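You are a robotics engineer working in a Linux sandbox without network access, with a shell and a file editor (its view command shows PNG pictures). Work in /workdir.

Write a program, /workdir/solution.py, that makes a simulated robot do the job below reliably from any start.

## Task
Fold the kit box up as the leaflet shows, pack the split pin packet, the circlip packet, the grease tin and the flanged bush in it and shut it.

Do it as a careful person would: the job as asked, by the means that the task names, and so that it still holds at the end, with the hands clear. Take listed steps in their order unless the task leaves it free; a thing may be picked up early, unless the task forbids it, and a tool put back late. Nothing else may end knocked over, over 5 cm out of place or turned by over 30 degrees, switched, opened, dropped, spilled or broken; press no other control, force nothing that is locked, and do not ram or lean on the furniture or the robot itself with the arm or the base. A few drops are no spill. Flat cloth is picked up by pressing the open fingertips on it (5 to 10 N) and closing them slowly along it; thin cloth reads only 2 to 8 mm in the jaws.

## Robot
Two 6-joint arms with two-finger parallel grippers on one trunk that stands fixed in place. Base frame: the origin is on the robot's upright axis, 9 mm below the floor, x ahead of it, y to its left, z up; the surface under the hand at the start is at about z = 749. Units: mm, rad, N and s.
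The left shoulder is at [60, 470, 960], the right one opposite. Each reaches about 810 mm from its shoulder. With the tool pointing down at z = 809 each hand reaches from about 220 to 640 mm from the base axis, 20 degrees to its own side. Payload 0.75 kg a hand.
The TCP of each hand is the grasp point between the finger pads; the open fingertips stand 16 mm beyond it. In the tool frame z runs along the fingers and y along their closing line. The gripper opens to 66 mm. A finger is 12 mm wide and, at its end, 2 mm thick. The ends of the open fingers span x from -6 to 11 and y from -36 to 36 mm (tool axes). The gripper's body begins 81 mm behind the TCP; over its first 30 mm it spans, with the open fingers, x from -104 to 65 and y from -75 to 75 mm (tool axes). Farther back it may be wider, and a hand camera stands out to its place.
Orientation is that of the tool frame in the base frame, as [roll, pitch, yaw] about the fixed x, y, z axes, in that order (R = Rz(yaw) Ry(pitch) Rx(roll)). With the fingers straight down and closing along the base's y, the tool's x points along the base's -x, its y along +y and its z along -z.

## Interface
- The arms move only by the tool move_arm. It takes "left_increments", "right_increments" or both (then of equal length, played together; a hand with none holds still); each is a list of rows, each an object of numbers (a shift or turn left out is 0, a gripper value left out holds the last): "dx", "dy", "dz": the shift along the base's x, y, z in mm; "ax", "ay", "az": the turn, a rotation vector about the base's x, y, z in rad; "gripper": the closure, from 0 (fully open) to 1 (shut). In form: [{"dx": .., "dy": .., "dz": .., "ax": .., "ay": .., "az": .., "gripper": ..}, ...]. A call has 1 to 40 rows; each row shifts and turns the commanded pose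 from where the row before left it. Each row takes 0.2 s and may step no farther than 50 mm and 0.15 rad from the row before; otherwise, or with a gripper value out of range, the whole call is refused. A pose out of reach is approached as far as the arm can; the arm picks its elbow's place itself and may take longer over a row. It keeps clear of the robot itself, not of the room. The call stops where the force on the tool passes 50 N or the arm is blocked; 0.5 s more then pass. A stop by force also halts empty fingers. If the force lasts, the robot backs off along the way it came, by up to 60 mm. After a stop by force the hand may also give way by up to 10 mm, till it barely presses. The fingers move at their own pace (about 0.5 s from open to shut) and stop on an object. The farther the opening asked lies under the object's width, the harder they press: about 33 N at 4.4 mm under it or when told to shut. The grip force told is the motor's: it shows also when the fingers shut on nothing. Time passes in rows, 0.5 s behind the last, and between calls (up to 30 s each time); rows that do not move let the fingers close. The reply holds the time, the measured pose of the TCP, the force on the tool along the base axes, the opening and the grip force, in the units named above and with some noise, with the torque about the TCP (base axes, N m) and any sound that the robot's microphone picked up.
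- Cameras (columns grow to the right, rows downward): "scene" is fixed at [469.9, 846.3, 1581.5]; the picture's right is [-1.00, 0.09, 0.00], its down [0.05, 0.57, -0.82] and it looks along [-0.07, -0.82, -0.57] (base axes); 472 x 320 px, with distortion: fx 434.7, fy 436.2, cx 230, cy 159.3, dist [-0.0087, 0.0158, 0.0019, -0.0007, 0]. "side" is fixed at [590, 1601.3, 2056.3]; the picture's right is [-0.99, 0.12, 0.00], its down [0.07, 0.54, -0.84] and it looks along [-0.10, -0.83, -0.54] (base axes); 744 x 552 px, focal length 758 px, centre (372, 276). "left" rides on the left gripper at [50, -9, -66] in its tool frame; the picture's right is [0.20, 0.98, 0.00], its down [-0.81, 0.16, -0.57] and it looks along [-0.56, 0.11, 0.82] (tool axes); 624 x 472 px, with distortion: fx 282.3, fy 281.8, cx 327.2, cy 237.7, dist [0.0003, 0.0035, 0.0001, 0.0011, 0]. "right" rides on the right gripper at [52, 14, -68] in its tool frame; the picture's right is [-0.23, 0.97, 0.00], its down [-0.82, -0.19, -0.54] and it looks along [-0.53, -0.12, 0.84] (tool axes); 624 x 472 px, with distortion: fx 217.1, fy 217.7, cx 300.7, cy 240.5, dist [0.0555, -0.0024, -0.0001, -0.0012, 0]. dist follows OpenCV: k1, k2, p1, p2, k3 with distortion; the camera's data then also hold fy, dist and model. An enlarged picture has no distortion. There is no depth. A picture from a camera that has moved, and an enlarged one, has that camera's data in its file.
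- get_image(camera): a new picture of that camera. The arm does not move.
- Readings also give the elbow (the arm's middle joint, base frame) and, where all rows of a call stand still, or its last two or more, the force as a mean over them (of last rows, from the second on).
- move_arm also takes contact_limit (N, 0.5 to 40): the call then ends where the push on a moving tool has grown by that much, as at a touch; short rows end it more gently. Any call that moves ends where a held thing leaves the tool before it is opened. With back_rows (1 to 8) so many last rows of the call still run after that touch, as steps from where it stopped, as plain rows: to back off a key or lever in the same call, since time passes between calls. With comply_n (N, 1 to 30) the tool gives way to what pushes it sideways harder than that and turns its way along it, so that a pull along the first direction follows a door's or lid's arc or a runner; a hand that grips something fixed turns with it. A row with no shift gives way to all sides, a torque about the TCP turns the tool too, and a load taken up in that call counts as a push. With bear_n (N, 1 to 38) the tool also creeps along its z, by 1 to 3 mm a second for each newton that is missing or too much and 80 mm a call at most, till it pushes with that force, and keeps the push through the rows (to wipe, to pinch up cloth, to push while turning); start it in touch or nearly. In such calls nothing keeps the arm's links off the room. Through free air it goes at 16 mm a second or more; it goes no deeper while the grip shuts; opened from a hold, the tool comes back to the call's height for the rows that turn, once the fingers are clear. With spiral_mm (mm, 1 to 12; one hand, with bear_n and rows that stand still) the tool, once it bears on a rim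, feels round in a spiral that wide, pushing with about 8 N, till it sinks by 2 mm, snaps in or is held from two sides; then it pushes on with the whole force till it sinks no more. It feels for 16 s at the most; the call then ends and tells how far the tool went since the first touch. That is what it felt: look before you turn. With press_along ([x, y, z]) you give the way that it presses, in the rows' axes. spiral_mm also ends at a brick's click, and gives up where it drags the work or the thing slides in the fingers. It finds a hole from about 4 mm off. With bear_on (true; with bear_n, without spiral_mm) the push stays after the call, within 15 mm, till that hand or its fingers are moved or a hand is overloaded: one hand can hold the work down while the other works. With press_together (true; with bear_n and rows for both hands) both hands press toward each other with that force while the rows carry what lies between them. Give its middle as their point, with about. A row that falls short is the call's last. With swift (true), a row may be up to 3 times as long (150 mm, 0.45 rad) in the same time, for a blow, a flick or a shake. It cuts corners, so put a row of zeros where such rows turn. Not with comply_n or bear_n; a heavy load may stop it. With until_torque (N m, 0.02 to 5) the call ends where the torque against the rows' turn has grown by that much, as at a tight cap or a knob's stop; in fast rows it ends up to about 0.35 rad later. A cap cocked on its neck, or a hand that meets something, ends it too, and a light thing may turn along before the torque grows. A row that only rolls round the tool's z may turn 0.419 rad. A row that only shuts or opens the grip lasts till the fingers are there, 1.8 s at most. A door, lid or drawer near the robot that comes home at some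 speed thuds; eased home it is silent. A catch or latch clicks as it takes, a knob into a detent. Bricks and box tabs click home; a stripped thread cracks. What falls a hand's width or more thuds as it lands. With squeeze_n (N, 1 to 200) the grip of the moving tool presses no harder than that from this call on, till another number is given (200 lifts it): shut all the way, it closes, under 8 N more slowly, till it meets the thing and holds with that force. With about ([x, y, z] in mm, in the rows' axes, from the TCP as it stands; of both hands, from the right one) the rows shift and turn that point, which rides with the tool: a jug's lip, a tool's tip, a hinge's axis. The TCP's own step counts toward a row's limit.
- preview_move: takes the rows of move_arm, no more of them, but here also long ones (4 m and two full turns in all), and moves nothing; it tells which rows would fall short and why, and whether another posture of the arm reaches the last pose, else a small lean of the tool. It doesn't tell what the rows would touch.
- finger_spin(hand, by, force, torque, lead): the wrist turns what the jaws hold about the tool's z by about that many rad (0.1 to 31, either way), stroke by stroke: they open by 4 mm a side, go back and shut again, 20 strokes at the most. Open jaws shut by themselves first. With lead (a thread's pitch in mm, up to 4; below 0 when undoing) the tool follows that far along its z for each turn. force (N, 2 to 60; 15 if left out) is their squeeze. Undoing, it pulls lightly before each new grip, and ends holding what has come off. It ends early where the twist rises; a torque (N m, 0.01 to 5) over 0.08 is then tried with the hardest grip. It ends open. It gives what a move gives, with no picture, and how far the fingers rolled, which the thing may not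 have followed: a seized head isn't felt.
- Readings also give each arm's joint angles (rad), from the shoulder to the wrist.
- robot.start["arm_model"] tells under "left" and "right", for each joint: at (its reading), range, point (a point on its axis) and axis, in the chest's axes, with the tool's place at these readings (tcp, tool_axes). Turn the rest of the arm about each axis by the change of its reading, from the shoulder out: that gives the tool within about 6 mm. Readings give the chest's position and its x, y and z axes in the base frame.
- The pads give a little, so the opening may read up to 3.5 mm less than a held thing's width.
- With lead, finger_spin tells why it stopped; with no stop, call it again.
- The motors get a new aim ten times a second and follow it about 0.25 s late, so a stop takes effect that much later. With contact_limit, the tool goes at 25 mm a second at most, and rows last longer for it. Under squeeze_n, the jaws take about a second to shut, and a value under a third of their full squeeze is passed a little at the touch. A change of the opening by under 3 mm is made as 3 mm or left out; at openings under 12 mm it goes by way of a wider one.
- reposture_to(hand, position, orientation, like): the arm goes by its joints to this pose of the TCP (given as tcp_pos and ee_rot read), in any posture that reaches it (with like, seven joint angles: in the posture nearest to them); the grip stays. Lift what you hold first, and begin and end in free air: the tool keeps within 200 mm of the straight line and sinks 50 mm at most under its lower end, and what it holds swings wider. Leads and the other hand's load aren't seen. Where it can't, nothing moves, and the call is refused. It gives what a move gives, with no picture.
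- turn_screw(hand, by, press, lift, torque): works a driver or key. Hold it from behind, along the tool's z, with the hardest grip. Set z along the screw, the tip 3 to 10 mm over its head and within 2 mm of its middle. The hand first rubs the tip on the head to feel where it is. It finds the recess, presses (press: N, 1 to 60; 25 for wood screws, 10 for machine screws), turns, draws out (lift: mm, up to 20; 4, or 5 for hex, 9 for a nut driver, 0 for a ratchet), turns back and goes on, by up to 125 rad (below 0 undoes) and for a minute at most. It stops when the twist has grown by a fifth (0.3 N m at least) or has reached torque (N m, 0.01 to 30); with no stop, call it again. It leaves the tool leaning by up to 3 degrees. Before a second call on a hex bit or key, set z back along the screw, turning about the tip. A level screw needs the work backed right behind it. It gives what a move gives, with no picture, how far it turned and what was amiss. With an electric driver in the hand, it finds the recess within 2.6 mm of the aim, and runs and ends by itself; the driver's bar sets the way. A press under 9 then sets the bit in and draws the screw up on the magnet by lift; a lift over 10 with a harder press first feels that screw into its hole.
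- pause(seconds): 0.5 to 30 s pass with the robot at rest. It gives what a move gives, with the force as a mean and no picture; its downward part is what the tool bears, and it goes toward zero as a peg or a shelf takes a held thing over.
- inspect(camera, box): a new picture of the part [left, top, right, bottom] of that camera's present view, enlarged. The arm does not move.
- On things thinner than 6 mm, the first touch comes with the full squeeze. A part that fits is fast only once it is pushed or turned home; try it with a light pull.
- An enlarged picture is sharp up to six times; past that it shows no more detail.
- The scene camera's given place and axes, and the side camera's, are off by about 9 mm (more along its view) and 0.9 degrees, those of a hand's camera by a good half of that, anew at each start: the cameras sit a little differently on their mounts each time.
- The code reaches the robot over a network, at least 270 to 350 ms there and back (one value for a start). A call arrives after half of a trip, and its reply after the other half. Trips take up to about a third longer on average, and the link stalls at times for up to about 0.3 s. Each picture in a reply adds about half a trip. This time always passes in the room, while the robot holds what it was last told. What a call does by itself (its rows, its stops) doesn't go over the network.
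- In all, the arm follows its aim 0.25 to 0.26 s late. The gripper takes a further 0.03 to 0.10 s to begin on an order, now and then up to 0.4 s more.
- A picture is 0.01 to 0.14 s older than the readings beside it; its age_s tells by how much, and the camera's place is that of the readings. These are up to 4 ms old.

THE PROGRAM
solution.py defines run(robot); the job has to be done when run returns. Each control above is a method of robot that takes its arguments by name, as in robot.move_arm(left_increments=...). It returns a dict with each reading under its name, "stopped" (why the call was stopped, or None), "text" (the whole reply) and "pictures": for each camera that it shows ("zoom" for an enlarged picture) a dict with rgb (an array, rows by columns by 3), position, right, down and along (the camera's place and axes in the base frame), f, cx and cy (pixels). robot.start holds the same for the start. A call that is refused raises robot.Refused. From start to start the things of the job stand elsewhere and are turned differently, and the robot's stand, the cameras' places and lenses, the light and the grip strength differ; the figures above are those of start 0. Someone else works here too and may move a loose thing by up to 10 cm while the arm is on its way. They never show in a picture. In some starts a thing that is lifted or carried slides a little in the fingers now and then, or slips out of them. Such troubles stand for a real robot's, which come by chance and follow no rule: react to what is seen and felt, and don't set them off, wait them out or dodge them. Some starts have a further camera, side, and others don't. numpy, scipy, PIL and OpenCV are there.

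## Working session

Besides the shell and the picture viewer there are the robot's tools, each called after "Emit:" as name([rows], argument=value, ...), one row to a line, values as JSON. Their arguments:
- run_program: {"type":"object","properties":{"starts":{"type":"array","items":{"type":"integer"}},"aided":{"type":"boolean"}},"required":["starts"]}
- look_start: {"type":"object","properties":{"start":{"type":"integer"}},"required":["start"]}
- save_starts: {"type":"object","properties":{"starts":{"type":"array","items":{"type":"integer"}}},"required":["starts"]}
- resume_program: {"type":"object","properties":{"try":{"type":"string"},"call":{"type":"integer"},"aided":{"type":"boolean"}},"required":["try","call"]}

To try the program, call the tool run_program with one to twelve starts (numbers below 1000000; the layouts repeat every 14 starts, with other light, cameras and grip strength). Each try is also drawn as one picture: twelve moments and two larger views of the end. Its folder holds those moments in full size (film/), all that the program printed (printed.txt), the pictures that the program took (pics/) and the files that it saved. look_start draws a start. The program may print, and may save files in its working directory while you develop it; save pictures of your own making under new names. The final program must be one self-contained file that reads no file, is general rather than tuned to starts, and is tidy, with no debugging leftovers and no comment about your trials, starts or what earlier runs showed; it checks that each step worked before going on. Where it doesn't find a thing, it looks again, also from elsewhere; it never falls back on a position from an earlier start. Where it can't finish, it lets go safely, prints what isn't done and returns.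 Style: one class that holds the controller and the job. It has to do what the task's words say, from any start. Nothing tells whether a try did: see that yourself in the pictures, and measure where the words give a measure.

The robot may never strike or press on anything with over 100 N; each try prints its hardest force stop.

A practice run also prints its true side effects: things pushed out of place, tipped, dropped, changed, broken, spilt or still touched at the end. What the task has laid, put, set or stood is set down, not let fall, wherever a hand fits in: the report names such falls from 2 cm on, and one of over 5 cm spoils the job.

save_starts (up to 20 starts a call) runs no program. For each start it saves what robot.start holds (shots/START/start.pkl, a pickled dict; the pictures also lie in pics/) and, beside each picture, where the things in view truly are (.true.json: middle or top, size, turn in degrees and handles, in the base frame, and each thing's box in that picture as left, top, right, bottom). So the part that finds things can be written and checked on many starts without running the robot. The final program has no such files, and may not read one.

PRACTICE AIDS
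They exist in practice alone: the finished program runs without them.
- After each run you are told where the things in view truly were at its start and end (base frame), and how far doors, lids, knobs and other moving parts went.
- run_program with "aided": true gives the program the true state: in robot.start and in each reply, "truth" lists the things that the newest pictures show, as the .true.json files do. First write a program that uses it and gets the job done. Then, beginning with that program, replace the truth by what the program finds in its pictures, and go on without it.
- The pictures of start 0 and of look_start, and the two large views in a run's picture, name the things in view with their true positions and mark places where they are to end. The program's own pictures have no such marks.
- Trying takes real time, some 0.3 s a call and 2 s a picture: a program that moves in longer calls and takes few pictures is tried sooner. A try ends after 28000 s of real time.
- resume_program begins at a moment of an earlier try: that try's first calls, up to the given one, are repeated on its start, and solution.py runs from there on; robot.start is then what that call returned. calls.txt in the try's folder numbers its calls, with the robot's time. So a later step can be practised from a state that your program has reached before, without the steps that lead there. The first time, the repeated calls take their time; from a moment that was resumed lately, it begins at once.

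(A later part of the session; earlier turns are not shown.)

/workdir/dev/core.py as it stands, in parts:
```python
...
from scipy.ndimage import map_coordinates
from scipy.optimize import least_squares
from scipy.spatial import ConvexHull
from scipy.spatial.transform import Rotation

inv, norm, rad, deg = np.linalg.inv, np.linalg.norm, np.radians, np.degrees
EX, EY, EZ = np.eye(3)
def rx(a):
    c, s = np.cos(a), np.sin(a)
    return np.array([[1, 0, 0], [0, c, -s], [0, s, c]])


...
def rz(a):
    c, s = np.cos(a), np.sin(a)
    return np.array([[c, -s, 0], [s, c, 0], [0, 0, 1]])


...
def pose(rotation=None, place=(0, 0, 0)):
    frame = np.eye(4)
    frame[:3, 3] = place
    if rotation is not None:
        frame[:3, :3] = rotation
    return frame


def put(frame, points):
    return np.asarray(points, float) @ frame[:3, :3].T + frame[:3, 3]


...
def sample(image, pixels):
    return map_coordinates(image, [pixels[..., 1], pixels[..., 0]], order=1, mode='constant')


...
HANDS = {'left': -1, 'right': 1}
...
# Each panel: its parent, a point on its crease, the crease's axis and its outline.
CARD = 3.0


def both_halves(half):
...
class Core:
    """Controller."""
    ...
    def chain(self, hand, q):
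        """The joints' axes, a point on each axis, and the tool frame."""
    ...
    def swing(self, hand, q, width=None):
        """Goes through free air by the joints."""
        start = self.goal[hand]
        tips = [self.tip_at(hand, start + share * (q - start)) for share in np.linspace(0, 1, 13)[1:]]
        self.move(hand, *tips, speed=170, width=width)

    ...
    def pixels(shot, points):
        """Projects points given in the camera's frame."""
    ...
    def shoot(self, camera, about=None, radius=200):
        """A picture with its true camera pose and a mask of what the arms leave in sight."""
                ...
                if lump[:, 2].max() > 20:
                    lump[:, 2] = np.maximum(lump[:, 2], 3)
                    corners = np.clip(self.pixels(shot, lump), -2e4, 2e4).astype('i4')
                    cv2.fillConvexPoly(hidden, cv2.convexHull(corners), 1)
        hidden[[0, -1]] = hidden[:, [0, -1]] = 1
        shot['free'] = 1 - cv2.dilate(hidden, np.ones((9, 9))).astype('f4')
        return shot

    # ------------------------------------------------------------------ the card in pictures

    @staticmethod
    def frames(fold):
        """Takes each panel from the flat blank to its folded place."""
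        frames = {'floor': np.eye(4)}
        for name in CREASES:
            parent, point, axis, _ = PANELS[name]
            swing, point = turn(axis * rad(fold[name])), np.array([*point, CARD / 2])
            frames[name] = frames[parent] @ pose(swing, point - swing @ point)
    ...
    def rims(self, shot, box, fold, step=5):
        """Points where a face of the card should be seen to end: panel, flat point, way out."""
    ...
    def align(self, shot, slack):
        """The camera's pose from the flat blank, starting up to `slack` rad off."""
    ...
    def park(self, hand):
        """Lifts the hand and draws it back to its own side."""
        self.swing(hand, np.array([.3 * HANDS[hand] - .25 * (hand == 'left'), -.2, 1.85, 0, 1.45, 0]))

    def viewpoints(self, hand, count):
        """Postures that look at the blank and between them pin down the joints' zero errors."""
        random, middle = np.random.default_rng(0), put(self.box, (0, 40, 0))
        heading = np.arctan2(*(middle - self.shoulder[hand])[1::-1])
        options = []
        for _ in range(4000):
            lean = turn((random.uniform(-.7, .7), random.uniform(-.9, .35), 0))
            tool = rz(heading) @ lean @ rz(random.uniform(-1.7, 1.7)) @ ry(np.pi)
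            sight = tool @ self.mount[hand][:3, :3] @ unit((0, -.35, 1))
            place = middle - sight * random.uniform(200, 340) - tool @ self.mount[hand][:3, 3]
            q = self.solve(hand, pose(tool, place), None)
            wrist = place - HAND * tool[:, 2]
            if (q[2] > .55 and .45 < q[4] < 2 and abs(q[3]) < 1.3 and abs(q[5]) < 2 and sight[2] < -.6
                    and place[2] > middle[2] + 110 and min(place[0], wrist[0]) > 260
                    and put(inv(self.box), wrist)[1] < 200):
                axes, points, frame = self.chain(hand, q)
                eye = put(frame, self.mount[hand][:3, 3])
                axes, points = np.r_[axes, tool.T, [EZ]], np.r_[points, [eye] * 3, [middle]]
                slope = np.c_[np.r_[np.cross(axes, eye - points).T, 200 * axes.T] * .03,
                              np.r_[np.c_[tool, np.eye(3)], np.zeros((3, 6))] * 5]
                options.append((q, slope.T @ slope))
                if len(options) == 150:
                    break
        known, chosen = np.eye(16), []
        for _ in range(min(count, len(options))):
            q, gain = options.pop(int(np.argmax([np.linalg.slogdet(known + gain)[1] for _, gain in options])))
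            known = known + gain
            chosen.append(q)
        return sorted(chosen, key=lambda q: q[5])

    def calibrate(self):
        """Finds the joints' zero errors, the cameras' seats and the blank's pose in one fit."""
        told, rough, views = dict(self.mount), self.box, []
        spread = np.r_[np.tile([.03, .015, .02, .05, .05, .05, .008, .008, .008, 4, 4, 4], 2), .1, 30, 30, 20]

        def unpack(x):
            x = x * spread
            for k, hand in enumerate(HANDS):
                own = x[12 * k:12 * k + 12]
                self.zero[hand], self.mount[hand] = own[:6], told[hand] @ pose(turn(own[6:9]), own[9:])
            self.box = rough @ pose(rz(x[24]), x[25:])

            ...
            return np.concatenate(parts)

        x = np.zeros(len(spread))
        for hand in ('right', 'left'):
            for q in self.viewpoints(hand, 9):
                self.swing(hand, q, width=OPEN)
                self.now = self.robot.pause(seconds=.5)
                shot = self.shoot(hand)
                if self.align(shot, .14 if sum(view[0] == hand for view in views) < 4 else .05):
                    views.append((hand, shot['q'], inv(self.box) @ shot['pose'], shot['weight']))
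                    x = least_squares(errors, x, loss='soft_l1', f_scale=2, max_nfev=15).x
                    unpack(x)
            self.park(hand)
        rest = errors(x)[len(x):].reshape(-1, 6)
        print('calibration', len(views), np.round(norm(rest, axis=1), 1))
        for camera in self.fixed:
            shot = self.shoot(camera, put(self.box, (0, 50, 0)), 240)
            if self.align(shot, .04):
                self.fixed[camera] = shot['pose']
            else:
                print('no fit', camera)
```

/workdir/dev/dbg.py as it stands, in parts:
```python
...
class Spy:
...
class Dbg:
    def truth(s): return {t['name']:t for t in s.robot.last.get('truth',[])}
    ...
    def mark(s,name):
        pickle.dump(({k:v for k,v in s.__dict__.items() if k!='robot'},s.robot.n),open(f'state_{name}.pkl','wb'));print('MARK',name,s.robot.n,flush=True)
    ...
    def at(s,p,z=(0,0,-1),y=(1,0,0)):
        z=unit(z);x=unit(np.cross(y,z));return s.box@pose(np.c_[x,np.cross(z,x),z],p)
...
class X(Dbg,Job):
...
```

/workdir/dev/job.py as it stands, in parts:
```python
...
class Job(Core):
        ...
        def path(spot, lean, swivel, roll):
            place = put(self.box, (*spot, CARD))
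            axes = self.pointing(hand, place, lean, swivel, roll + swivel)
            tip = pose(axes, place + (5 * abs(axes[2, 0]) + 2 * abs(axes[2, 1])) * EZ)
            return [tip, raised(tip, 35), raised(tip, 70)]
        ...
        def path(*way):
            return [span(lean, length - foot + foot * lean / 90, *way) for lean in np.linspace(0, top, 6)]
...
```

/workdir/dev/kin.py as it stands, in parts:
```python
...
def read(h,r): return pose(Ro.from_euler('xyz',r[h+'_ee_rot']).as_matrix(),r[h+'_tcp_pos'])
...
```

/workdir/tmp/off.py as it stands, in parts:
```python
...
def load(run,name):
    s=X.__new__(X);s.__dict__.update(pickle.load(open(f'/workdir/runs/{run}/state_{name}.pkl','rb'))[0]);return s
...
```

```bash
cd /workdir && cat solution.py; cat v.sh tmp/mont.py tmp/off.py tmp/tr.py tmp/top.py; ls tmp shots; ls shots/0 shots/0/pics; cat shots/0/pics/000_scene.true.json | head -c 3000
```

```text
import sys;sys.path[:0]=['/workdir/dev']
from dbg import *
@guarded
def run(robot):
    s=X.restore(robot,'071_start2','lowered')
    s.fold['back']=90
    s.tuck()
    s.press_lid()
    s.robot.pause(seconds=10)
    s.snap('z', at=(0, 0, 50), r=150)
    s.tell('end')
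#!/bin/bash
# montage of the newest run's v*.png (or given dir / glob): v.sh [n] [scale] [dir] [glob]
d=${3:-$(ls -d runs/* | sort | tail -1)}
python3 tmp/mont.py tmp/m.png ${1:-3} ${2:-1} $d/${4:-v*.png}
import sys
from PIL import Image, ImageDraw
def mont(fs,out,n=3,s=1.0,label=True):
    ims=[Image.open(f).convert('RGB') for f in fs]
    ims=[im.resize((int(im.size[0]*s),int(im.size[1]*s)),Image.LANCZOS) for im in ims]
    w=max(i.size[0] for i in ims);h=max(i.size[1] for i in ims)
    W=Image.new('RGB',(w*n,h*((len(ims)+n-1)//n)))
    for i,im in enumerate(ims):
        W.paste(im,((i%n)*w,(i//n)*h))
        if label: ImageDraw.Draw(W).text(((i%n)*w+3,(i//n)*h+3),fs[i].replace('runs/','').replace('pics/','')[-40:],fill=(255,255,0))
    W.save(out)
if __name__=='__main__':
    mont(sys.argv[4:],sys.argv[1],int(sys.argv[2]),float(sys.argv[3]))
import sys;sys.path[:0]=['/workdir/dev']
from dbg import *
def load(run,name):
    s=X.__new__(X);s.__dict__.update(pickle.load(open(f'/workdir/runs/{run}/state_{name}.pkl','rb'))[0]);return s
np.set_printoptions(precision=2)
import json,glob,pickle,numpy as np
def truth(i):
    T={}
    for f in glob.glob(f'shots/{i}/pics/*.true.json'):
        for t in json.load(open(f))['things']:
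            T.setdefault(t['name'],t)
    return T
if __name__=='__main__':
  for i in range(14):
    T=truth(i); b=T['kit box']
    d=pickle.load(open(f'shots/{i}/start.pkl','rb'))
    print('==',i,b['centre'],b['size'],b['yaw'],b['foot_top_z'],T.get('kit box inside',{}).get('size'),d['left_tcp_pos'],d['right_tcp_pos'],list(d['pictures']))
    a=np.radians(b['yaw']);R=np.array([[np.cos(a),np.sin(a),0],[-np.sin(a),np.cos(a),0],[0,0,1]])
    for n,t in sorted(T.items()):
        if i in (0,8,13) or 'kit box' not in n:
            c=t.get('centre',t.get('top'))
            s=f"   {n:28s} {np.round(R@(np.array(c)-b['centre']))}"
            if 'pivot' in t: s+=f" piv {np.round(R@(np.array(t['pivot'])-b['centre']))} ax {np.round(R@t['axis'],1)} {t['now']} {t['shut_open']}"
            if 'handles' in t: s+=f" h {np.round(R@(np.array(t['handles'][0])-b['centre']))}"
            if 'size' in t: s+=f" size {t['size']} yaw {t['yaw']-b['yaw']} {t.get('foot_top_z')} abs {c}"
            print(s)
import pickle,numpy as np,cv2,sys
sys.path.insert(0,'tmp')
from tr import truth
from scipy.spatial.transform import Rotation as Ro
def proj(c,P):
    d=P-c['position'];z=d@c['along'];x=d@c['right']/z;y=d@c['down']/z
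    k=c.get('dist',np.zeros(5));r=x*x+y*y;g=1+k[0]*r+k[1]*r*r
    return np.stack([c['f']*(x*g+2*k[2]*x*y+k[3]*(r+2*x*x))+c['cx'],c.get('fy',c['f'])*(y*g+k[2]*(r+2*y*y)+2*k[3]*x*y)+c['cy']],-1)
T=[]
for i in range(14):
    d=pickle.load(open(f'shots/{i}/start.pkl','rb'));b=truth(i)['kit box']
    s=3.2
    u,v=np.meshgrid(np.arange(440),np.arange(340))
    P=np.stack([1000-v*s,600-u*s,u*0+b['foot_top_z'][0]],-1)
    im=0
    for c in ('side','scene'):
        m=proj(d['pictures'][c],P).astype('f4')
        a=cv2.remap(d['pictures'][c]['rgb'],m[...,0],m[...,1],1)
        im=np.where(a>0,a,im).astype('u1')
    for y in (470,-470):
        for r in (3,600,740): cv2.circle(im,(int((600-y)/s),int(940/s)),int(r/s)+1,(255,0,0) if y>0 else (0,255,0),1)
    cv2.putText(im,str(i),(5,20),0,.7,(255,255,0),2)
    T.append(im)
    for h in ('left','right'):
        R=Ro.from_euler('xyz',d[h+'_ee_rot']).as_matrix();c=d['pictures'][h]
        print(i,h,np.round(R.T@(c['position']-d[h+'_tcp_pos'])),np.round(R.T@c['along'],2),np.round(R.T@c['right'],2),c['f'],c['rgb'].shape,c['model'],c['dist'][:2])
    print('    scene',d['pictures']['scene']['position'],d['pictures']['scene']['f'],d['pictures']['side']['position'])
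T+=[T[0]*0]*2
cv2.imwrite('tmp/m.png',np.vstack([np.hstack(T[k:k+4]) for k in range(0,16,4)])[...,::-1])
shots:
0
1
10
1001
11
12
13
14
15
16
17
18
19
2
20
2002
21
22
23
24
25
26
27
3
3003
4
4004
5
5005
6
6006
7
8
9

tmp:
__pycache__
a.py
all_scene.png
all_side.png
b.py
c.py
d.py
exp1.py
exp2.py
fit3.pkl
fit8.pkl
fitall.pkl
lag.py
m.png
m2.png
mont.py
o.py
off.py
p.py
slot.py
tips.py
top.py
tr.py
u.py
shots/0:
pics
start.pkl

shots/0/pics:
000_left.json
000_left.png
000_left.true.json
000_right.json
000_right.png
000_right.true.json
000_scene.json
000_scene.png
000_scene.true.json
000_side.json
000_side.png
000_side.true.json
{"time_s": 0.0, "things": [{"name": "kit box", "centre": [269.0, -138.0, 750.0], "size": [203.0, 143.0, 3.0], "yaw": -136.0, "tilt": 0, "foot_top_z": [749.0, 752.0], "box": [240, 168, 308, 222]}, {"name": "split pin packet", "centre": [563.0, -13.0, 761.0], "size": [64.0, 39.0, 17.0], "yaw": -57.0, "tilt": 0, "foot_top_z": [752.0, 770.0], "box": [160, 214, 186, 238]}, {"name": "kit box inside", "top": [270.0, -139.0, 752.0], "size": [176.0, 106.0], "yaw": -136.0}, {"name": "circlip packet", "centre": [510.0, -68.0, 761.0], "size": [51.0, 43.0, 17.0], "yaw": -140.0, "tilt": 0, "foot_top_z": [752.0, 769.0], "box": [181, 201, 204, 220]}, {"name": "grease tin", "centre": [493.0, 52.0, 761.0], "size": [51.0, 51.0, 17.0], "yaw": -48.0, "tilt": 0, "foot_top_z": [752.0, 769.0], "box": [190, 232, 209, 251]}, {"name": "flanged bush", "centre": [419.0, 29.0, 762.0], "size": [44.0, 44.0, 19.0], "yaw": 90.0, "tilt": 0, "foot_top_z": [752.0, 772.0], "box": [219, 226, 237, 242]}, {"name": "kit box left front ear", "centre": [292.0, 20.0, 750.0], "handles": [[270.0, 29.0, 750.0]], "moves": "turns", "axis": [0.72, 0.69, 0.0], "pivot": [313.0, -1.0, 750.0], "now": -0.0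, "shut_open": [90.0, 0.0], "box": [262, 221, 290, 239]}, {"name": "service kit tray", "centre": [506.0, 17.0, 755.0], "size": [187.0, 237.0, 13.0], "yaw": -134.0, "tilt": 0, "foot_top_z": [749.0, 762.0], "box": [138, 196, 251, 279]}, {"name": "kit box back wall", "centre": [336.0, -207.0, 750.0], "moves": "turns", "axis": [-0.72, -0.69, 0.0], "pivot": [319.0, -190.0, 750.0], "now": -0.0, "shut_open": [90.0, 0.0], "box": [221, 165, 276, 199]}, {"name": "kit box lid", "centre": [399.0, -273.0, 750.0], "moves": "turns", "axis": [-0.72, -0.69, 0.0], "pivot": [352.0, -225.0, 750.0], "now": 0.0, "shut_open": [90.0, 0.0], "box": [190, 158, 263, 191]}, {"name": "kit box left side", "centre": [360.0, -51.0, 750.0], "moves": "turns", "axis": [0.69, -0.72, 0.0], "pivot": [342.0, -68.0, 750.0], "now": 0.0, "shut_open": [90.0, 0.0], "box": [223, 201, 273, 231]}, {"name": "kit box right back ear", "centre": [244.0, -294.0, 750.0], "handles": [[262.0, -306.0, 750.0]], "moves": "turns", "axis": [-0.72, -0.69, 0.0], "pivot": [225.0, -275.0, 750.0], "now": 0.0, "shut_open": [90.0, 0.0], "box": [265, 156, 285, 167]}, {"name": "kit box right lid wing", "centre": [317.0, -355.0, 750.0], "handles": [[315.0, -373.0, 750.0]], "moves": "turns", "axis": [-0.69, 0.72, 0.0], "pivot": [329.0, -340.0, 750.0], "now": 0.0, "shut_open": [90.0, 0.0], "box": [251, 147, 263, 161]}, {"name": "kit box left back ear", "centre": [426.0, -120.0, 750.0], "handles": [[434.0, -142.0, 750.0]], "moves": "turns", "axis": [-0.72, -0.69, 0.0], "pivot": [408.0, -99.0, 750.0], "now": 0.0, "shut_open": [90.0, 0.0], "box": [212, 192, 233, 207]}, {"name": "kit box lid flap", "centre": [459.0, -336.0, 750.0], "handles": [[467.0, -345.0, 750.0]], "moves": "turns", "axis": [-0.72, -0.69, 0.0], "pivot": [445.0, -321.0, 750.0],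 "now": 0.0, "shut_open": [90.
```

```bash
cd /workdir && python3 tmp/top.py > /dev/null; python3 -c "
import pickle,glob,numpy as np
np.set_printoptions(suppress=True,precision=2,linewidth=200)
for i in list(range(28))+[1001,2002,3003,4004,5005,6006]:
    d=pickle.load(open(f'shots/{i}/start.pkl','rb'));p=d['pictures']
    print(i,np.round(d['left_tcp_pos']),np.round(d['right_tcp_pos']),[(k,p[k]['rgb'].shape[:2],round(p[k]['f'])) for k in p],np.round(p['scene']['position']))
"
```

```text
0 [395. 130. 954.] [ 342. -240. 1008.] [('scene', (320, 472), 435), ('right', (472, 624), 217), ('left', (472, 624), 282), ('side', (552, 744), 758)] [ 470.  846. 1582.]
1 [350.  42. 989.] [ 411. -302.  988.] [('scene', (320, 472), 386), ('right', (472, 624), 242), ('left', (472, 624), 208), ('side', (552, 744), 567)] [ 926.  188. 1457.]
2 [ 363.  206. 1021.] [339. -94. 980.] [('scene', (320, 472), 367), ('right', (472, 624), 234), ('left', (472, 624), 239), ('side', (552, 744), 758)] [ 742.  541. 1458.]
3 [375. 183. 994.] [ 312. -165. 1067.] [('scene', (320, 472), 426), ('right', (472, 624), 247), ('left', (472, 624), 230), ('side', (552, 744), 637)] [ 316.  976. 1534.]
4 [334. 114. 994.] [ 312. -166. 1072.] [('scene', (320, 472), 444), ('right', (472, 624), 226), ('left', (472, 624), 233), ('side', (552, 744), 758)] [ 743.  825. 2207.]
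5 [ 352.  226. 1038.] [342. -83. 992.] [('scene', (320, 472), 398), ('right', (472, 624), 251), ('left', (472, 624), 218), ('side', (552, 744), 758)] [ 372.  650. 1482.]
6 [392. 141. 977.] [ 347. -231. 1011.] [('scene', (320, 472), 348), ('right', (472, 624), 222), ('left', (472, 624), 258), ('side', (552, 744), 663)] [-355. -301. 1634.]
7 [ 286.   29. 1068.] [ 414. -296.  961.] [('scene', (320, 472), 407), ('right', (472, 624), 262), ('left', (472, 624), 291), ('side', (552, 744), 758)] [ 975.  108. 1500.]
8 [336. 106. 983.] [ 324. -140.  995.] [('scene', (320, 472), 420), ('right', (472, 624), 249), ('left', (472, 624), 240), ('side', (552, 744), 623)] [ 800.  492. 1428.]
9 [377. 177. 973.] [ 375. -182. 1006.] [('scene', (320, 472), 358), ('right', (472, 624), 281), ('left', (472, 624), 264), ('side', (552, 744), 758)] [ 679.  380. 1624.]
10 [ 284.   51. 1050.] [ 428. -278.  993.] [('scene', (320, 472), 452), ('right', (472, 624), 246), ('left', (472, 624), 260), ('side', (552, 744), 758)] [1018.  736. 2142.]
11 [ 348.   58. 1018.] [ 351. -226. 1046.] [('scene', (320, 472), 435), ('right', (472, 624), 279), ('left', (472, 624), 263), ('side', (552, 744), 703)] [ 274.  972. 2043.]
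12 [377. 179. 996.] [ 332. -118. 1026.] [('scene', (320, 472), 293), ('right', (472, 624), 304), ('left', (472, 624), 257), ('side', (552, 744), 565)] [ 701. -518. 1620.]
13 [351.  26. 976.] [ 441. -373.  987.] [('scene', (320, 472), 415), ('right', (472, 624), 246), ('left', (472, 624), 250), ('side', (552, 744), 731)] [ 118. -822. 1489.]
14 [332. 118. 998.] [ 358. -271. 1010.] [('scene', (320, 472), 430), ('right', (472, 624), 241), ('left', (472, 624), 245), ('side', (552, 744), 638)] [ 836.  542. 1772.]
15 [ 287.   29. 1057.] [ 422. -281.  997.] [('scene', (320, 472), 385), ('right', (472, 624), 254), ('left', (472, 624), 260), ('side', (552, 744), 618)] [ 812.  203. 1562.]
16 [ 431.  296. 1043.] [ 280.  -70. 1072.] [('scene', (320, 472), 355), ('right', (472, 624), 247), ('left', (472, 624), 254), ('side', (552, 744), 758)] [-324. -434. 1473.]
17 [ 371.  192. 1019.] [ 319. -148. 1017.] [('scene', (320, 472), 341), ('right', (472, 624), 221), ('left', (472, 624), 261), ('side', (552, 744), 647)] [  25.  419. 1572.]
18 [ 274.   91. 1065.] [ 336. -105. 1011.] [('scene', (320, 472), 435), ('right', (472, 624), 265), ('left', (472, 624), 226), ('side', (552, 744), 694)] [ 906. 1064. 1909.]
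19 [ 348.  233. 1045.] [ 328. -128. 1010.] [('scene', (320, 472), 371), ('right', (472, 624), 228), ('left', (472, 624), 274), ('side', (552, 744), 758)] [ 497.  533. 1605.]
20 [392. 139. 951.] [ 360. -210. 1038.] [('scene', (320, 472), 426), ('right', (472, 624), 236), ('left', (472, 624), 266), ('side', (552, 744), 655)] [-899. -428. 2139.]
21 [ 288.    6. 1038.] [ 358. -275.  964.] [('scene', (320, 472), 400), ('right', (472, 624), 235), ('left', (472, 624), 255), ('side', (552, 744), 711)] [ 314.  484. 1491.]
22 [ 339.   96. 1038.] [ 371. -192. 1030.] [('scene', (320, 472), 423), ('right', (472, 624), 220), ('left', (472, 624), 252), ('side', (552, 744), 702)] [ 681.  553. 1431.]
23 [381. 169. 972.] [ 373. -185. 1009.] [('scene', (320, 472), 416), ('right', (472, 624), 253), ('left', (472, 624), 276), ('side', (552, 744), 758)] [ 840.  497. 1407.]
24 [345.  72. 975.] [ 361. -209. 1041.] [('scene', (320, 472), 293), ('right', (472, 624), 280), ('left', (472, 624), 256), ('side', (552, 744), 581)] [ 843. -532. 1692.]
25 [ 280.   68. 1049.] [ 466. -282.  965.] [('scene', (320, 472), 416), ('right', (472, 624), 265), ('left', (472, 624), 231), ('side', (552, 744), 758)] [ 370.  520. 1428.]
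26 [ 400.  254. 1031.] [ 267. -109. 1064.] [('scene', (320, 472), 405), ('right', (472, 624), 270), ('left', (472, 624), 221), ('side', (552, 744), 758)] [ 124. -732. 1470.]
27 [ 288.   20. 1044.] [ 382. -357. 1052.] [('scene', (320, 472), 449), ('right', (472, 624), 267), ('left', (472, 624), 265), ('side', (552, 744), 666)] [ 360.  512. 1407.]
1001 [ 287.   18. 1043.] [ 481. -328.  976.] [('scene', (320, 472), 426), ('right', (472, 624), 247), ('left', (472, 624), 277), ('side', (552, 744), 647)] [ 337.  538. 1416.]
2002 [ 336.  108. 1026.] [ 311. -167. 1056.] [('scene', (320, 472), 375), ('right', (472, 624), 248), ('left', (472, 624), 260), ('side', (552, 744), 758)] [ 706.  372. 1484.]
3003 [ 284.   51. 1068.] [ 374. -347. 1009.] [('scene', (320, 472), 389), ('right', (472, 624), 229), ('left', (472, 624), 245), ('side', (552, 744), 724)] [ 272.  496. 1471.]
4004 [ 278.   77. 1060.] [ 359. -212. 1040.] [('scene', (320, 472), 448), ('right', (472, 624), 269), ('left', (472, 624), 285), ('side', (552, 744), 585)] [ 750.  455. 1886.]
5005 [ 283.   53. 1057.] [ 372. -271.  973.] [('scene', (320, 472), 435), ('right', (472, 624), 257), ('left', (472, 624), 235), ('side', (552, 744), 758)] [ 913.  471. 1810.]
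6006 [ 275.   88. 1063.] [ 314. -162. 1043.] [('scene', (320, 472), 366), ('right', (472, 624), 250), ('left', (472, 624), 252), ('side', (552, 744), 758)] [ 610.  388. 1528.]
```

View /workdir/tmp/m.png

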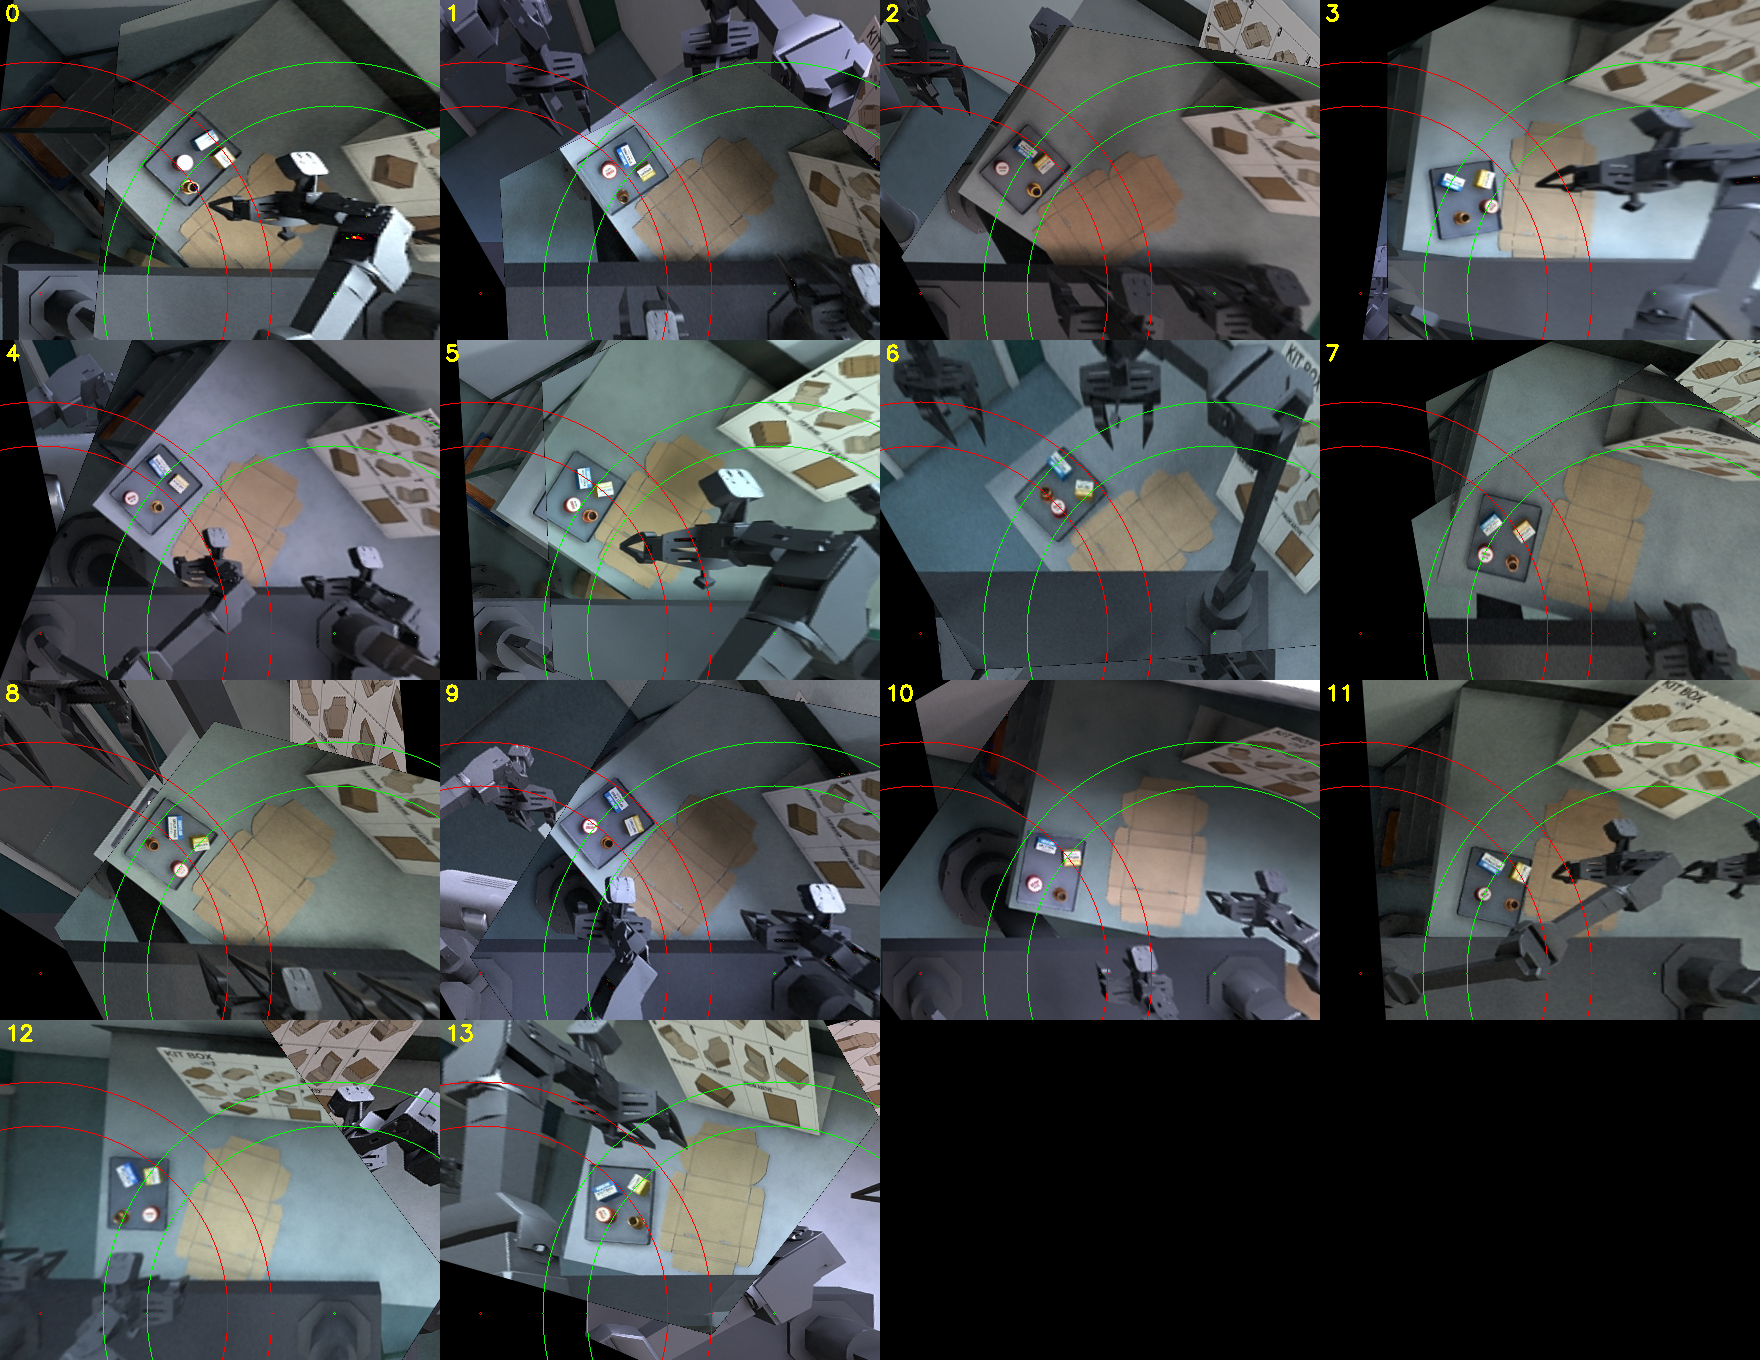

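```bash
cd /workdir && python3 tmp/mont.py tmp/m.png 4 0.62 shots/{0,2,5,7,10,12}/pics/000_{left,right}.png
```

```text
(no output)
```

View /workdir/tmp/m.png

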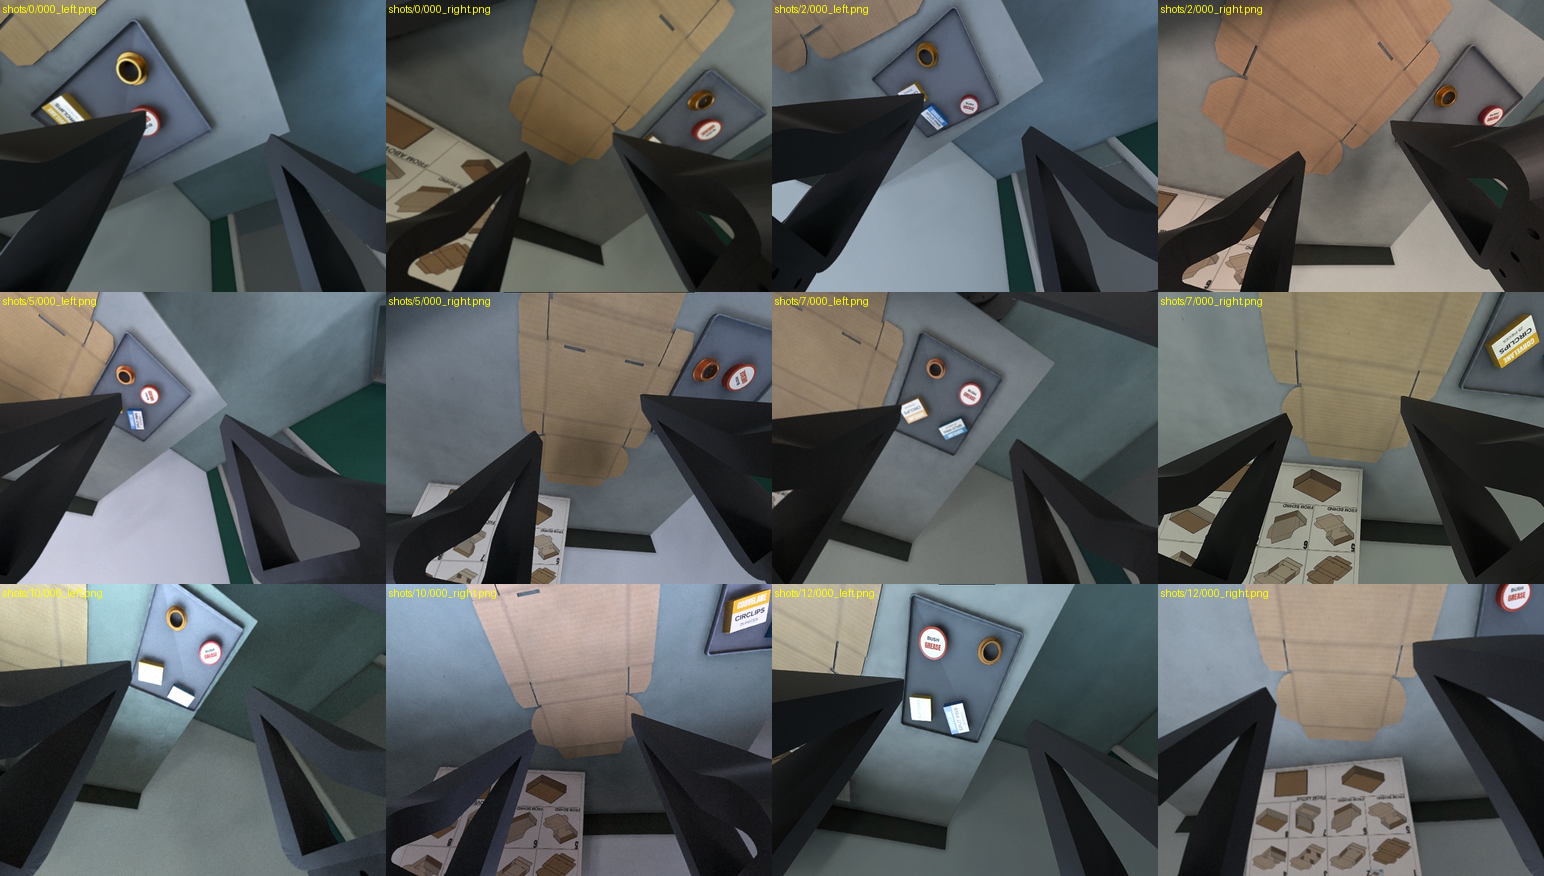

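```bash
cd /workdir && python3 - <<'EOF'
import re
s=open('dev/core.py').read()
s=s.replace("from scipy.optimize import least_squares\n","from scipy.optimize import least_squares\nfrom scipy.signal import fftconvolve\n")
s=s.replace('''    # ------------------------------------------------------------------ the card in pictures
''','''    def seen_on(self, shot, layer, points):
        """A layer of a picture at points in the room, and whether they are in sight."""
        local = put(inv(shot['pose']), points)
        spots = self.pixels(shot, local)
        return sample(shot[layer], spots), (sample(shot['free'], spots) > .99) & (local[..., 2] > 0)

    def search(self, shots, layer, contrast, points, ways, spans, yaws, step, order=1):
        """The level pose at which a layer falls off most along `ways` at `points`, and the share that does.

        With order 2 a rise counts as much as a fall."""
        xs, ys = (np.arange(low, high, step) for low, high in spans)
        fields = {}
        for level in np.unique(points[:, 2]):
            grid = np.stack(np.meshgrid(xs, ys, level, indexing='ij'), -1)[:, :, 0]
            total, count = 0, 0
            for shot in shots:
                view, sight = self.seen_on(shot, layer, grid)
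                sight = cv2.erode(sight.astype('u1'), np.ones((5, 5)))
                slope = -np.tensordot([1, 1j], np.gradient(cv2.GaussianBlur(view, (0, 0), .8)), 1)
                total, count = total + sight * (slope / np.hypot(np.abs(slope), contrast)) ** order, count + sight
            fields[level] = total / np.maximum(count, 1)
        size, best = int(norm(points[:, :2], axis=1).max() / step) + 1, (-1, None)
        for yaw in yaws:
            cells = size - np.rint((points @ rz(yaw).T)[:, :2] / step).astype(int)
            weights = np.conj((ways @ rz(yaw).T)[:, :2] @ [1, 1j]) ** order / len(points)
            score = 0
            for level, field in fields.items():
                kernel, own = np.zeros((2 * size + 1,) * 2, complex), points[:, 2] == level
                np.add.at(kernel, tuple(cells[own].T), weights[own])
                score = score + fftconvolve(field, kernel, 'same').real
            if score.max() > best[0]:
                i, j = np.unravel_index(score.argmax(), score.shape)
                best = score.max(), pose(rz(yaw), (xs[i], ys[j], 0))
        return best

    # ------------------------------------------------------------------ the card in pictures
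''')
open('dev/core.py','w').write(s)
EOF
cat > tmp/fb.py <<'EOF'
import sys,time;sys.path[:0]=['dev','tmp']
from dbg import *
from tr import truth
class Still:
    Refused=Exception
    def __init__(s,i): s.start=pickle.load(open(f'shots/{i}/start.pkl','rb'))
    def get_image(s,camera): return s.start
if __name__=='__main__':
  for i in list(range(28))+[1001,2002,3003,4004,5005,6006]:
    s=Core(Still(i));b=truth(i)['kit box'];o=f'{i}:'
    _,flat,out=s.rims(dict(pose=pose(rx(np.pi),(0,0,5000)),f=1),np.eye(4),s.fold,8)
    for cam in ('scene','right'):
        t=time.time();sh=s.shoot(cam)
        sc,P=s.search([sh],'hue',.01,flat*[1,1,0]+[0,0,742],out,((-100,900),(-750,500)),rad(np.arange(0,360,4)),8)
        o+=' %s %.2f %s %d |'%(cam,sc,(P[:2,3]-b['centre'][:2]).astype(int),(deg(np.arctan2(P[1,0],P[0,0]))-b['yaw']+180)%360-180)
    print(o,len(flat),round(time.time()-t,1))
EOF
python3 tmp/fb.py
```

```text
0: scene 0.32 [ 7 36] 140 | right 0.49 [15 -4] 0 | 203 0.1
1: scene 0.81 [ 8 -1] 0 | right 0.39 [ 8 15] -4 | 203 0.1
2: scene 0.63 [-14  -1] -3 | right 0.54 [-6 -9] -3 | 203 0.1
3: scene 0.56 [ 8 32] -1 | right 0.40 [-40  16] -5 | 203 0.1
4: scene 0.63 [47 32] -2 | right 0.63 [23  0] 1 | 203 0.1
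5: scene 0.51 [10 -8] 1 | right 0.49 [26  0] 1 | 203 0.1
6: scene 0.57 [30  9] 2 | right 0.51 [-18  -7] -2 | 203 0.1
7: scene 0.82 [-15  12] -2 | right 0.36 [1 4] -2 | 203 0.1
8: scene 0.71 [ -9 -41] 0 | right 0.55 [-9 -1] 0 | 203 0.1
9: scene 0.71 [  7 -13] 1 | right 0.39 [-17   3] 1 | 203 0.1
10: scene 0.79 [24 10] 1 | right 0.44 [  0 -14] 5 | 203 0.1
11: scene 0.41 [5 2] 1 | right 0.42 [-19  -6] 5 | 203 0.1
12: scene 0.81 [ 18 -10] -2 | right 0.38 [-14  22] -2 | 203 0.1
13: scene 0.80 [2 7] 1 | right 0.45 [-14  -9] 1 | 203 0.1
14: scene 0.67 [ -9 -12] 0 | right 0.45 [ 7 12] 0 | 203 0.1
15: scene 0.80 [16 -9] 0 | right 0.43 [ 8 23] -8 | 203 0.1
16: scene 0.40 [ 2 -1] -3 | right 0.56 [10 -9] -3 | 203 0.1
17: scene 0.56 [0 8] -1 | right 0.45 [-40   0] -1 | 203 0.1
18: scene 0.79 [-17 -24] 1 | right 0.52 [23 -8] 1 | 203 0.1
19: scene 0.65 [ 2 -9] 1 | right 0.64 [18 -9] 1 | 203 0.1
20: scene 0.41 [ 78 -47] 142 | right 0.46 [-2 -7] -2 | 203 0.1
21: scene 0.57 [ 25 -20] 2 | right 0.39 [ 9 -4] -2 | 203 0.1
22: scene 0.80 [-25 -25] 0 | right 0.57 [-9 -1] 0 | 203 0.1
23: scene 0.78 [ 7 -5] 1 | right 0.48 [-9 19] -2 | 203 0.1
24: scene 0.87 [32  2] 1 | right 0.55 [ 24 -22] 5 | 203 0.1
25: scene 0.74 [-19   2] 1 | right 0.30 [-11   2] 1 | 203 0.1
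26: scene 0.73 [ 18 -10] 2 | right 0.53 [-6 22] -2 | 203 0.1
27: scene 0.72 [-6  7] -3 | right 0.43 [-22  -1] 1 | 203 0.1
1001: scene 0.74 [ 9 20] 2 | right 0.43 [ 1 -4] -2 | 203 0.1
2002: scene 0.71 [15 -4] 0 | right 0.50 [15  4] 0 | 203 0.1
3003: scene 0.53 [  1 -12] 2 | right 0.48 [ 9 -4] -2 | 203 0.1
4004: scene 0.71 [ 15 -36] 0 | right 0.50 [ 7 -4] 0 | 203 0.1
5005: scene 0.85 [ 9 20] -2 | right 0.36 [ 1 -4] -2 | 203 0.1
6006: scene 0.68 [-17  -4] 0 | right 0.57 [15  4] 0 | 203 0.1
```

```bash
cd /workdir && python3 - <<'EOF'
s=open('dev/core.py').read()
s=s.replace('''    def viewpoints(self, hand, count):''','''    def find_blank(self):
        """The flat blank's rough pose, from whichever camera shows it best."""
        _, flat, outward = self.rims(dict(pose=pose(rx(np.pi), (0, 0, 5e3)), f=1), np.eye(4), self.fold, step=8)
        for waist in (None, .5, .9, .2):
            if waist is not None:
                self.swing('right', np.array([waist, -.2, 1.5, 0, 1.75, 0]))
            finds = []
            for camera in ('right', *self.fixed):
                shot = self.shoot(camera)
                finds.append((*self.search([shot], 'hue', .01, flat * [1, 1, 0] + BENCH * EZ, outward,
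                                           ((-100, 900), (-750, 500)), rad(np.arange(0, 360, 4)), 8), shot))
            for share, place, shot in sorted(finds, key=lambda find: -find[0]):
                self.box = place @ pose(place=BENCH * EZ)
                if share > .25 and self.align(shot, .06):
                    print('blank', shot['name'], round(share, 2))
                    return
        raise RuntimeError('the blank is not to be seen')

    def viewpoints(self, hand, count):''')
s=s.replace('''CARD = 3.0
''','''CARD = 3.0
BENCH = 742.0                                          # a first guess; the cameras measure it
''')
s=s.replace('''                if self.align(shot, .14 if sum(view[0] == hand for view in views) < 4 else .05):
''','''                shots.append(shot)
                if self.align(shot, np.interp(sum(view[0] == hand for view in views), (0, 1, 3, 4), (.22, .14, .14, .05))):
''')
s=s.replace('''        told, rough, views = dict(self.mount), self.box, []
''','''        told, rough, views, shots = dict(self.mount), self.box, [], []
''')
s=s.replace('''                print('no fit', camera)''','''                print('no fit', camera)
        return shots''')
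open('dev/core.py','w').write(s)
EOF
cat > solution.py <<'EOF'
import sys;sys.path[:0]=['/workdir/dev']
from dbg import *
@guarded
def run(robot):
    s=X(Spy(robot))
    shots=[s.shoot(h) for h in HANDS]
    s.park(L)
    s.find_blank()
    shots+=s.calibrate()
    T={}
    for c in (*s.fixed,*HANDS):
        shots.append(s.shoot(c));T.update(s.truth())
    for sh in shots:
        if 'q' in sh: sh['pose']=s.chain(sh['name'],sh['q']+s.zero[sh['name']])[2]@s.mount[sh['name']]
        sh['free']=sh['free'].astype('u1');del sh['tan'],sh['hue']
    pickle.dump((shots,T),open('shots.pkl','wb'))
    b=T['kit box'];print('err',s.box[:3,3]-b['centre'],deg(np.arctan2(s.box[1,0],s.box[0,0]))-b['yaw'])
    s.mark('cal')
EOF
python3 -c "
import pickle;d=pickle.load(open('/workdir/shots/0/start.pkl','rb'));print(list(d));print(d['text'][:300])"; df -h . | tail -1
```

```text
['stopped', 'text', 't', 'left_tcp_pos', 'left_ee_rot', 'left_force', 'left_wrist_torque', 'left_gripper_width', 'left_grasp_force', 'left_joint angles', 'left_elbow', 'right_tcp_pos', 'right_ee_rot', 'right_force', 'right_wrist_torque', 'right_gripper_width', 'right_grasp_force', 'right_joint angles', 'right_elbow', 'chest position', 'chest axes', 'pictures', 'arm_model']
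t: 0.0
left_tcp_pos: [395.2, 130.5, 953.8]
left_ee_rot: [3.127, -0.012, 3.137]
left_force: [0.1, -0.4, 0.4]
left_wrist_torque: [0.02, -0.01, 0.0]
left_gripper_width: 66.0
left_grasp_force: 0.0
left_joint angles: [0.792, 0.454, 0.0, 1.285, 0.0, 1.422, 0.787]
left_elbow: [190.0, 338.2, 1203.9]
right_t
/dev/vda        252G  2.1G   80G   3% /
```

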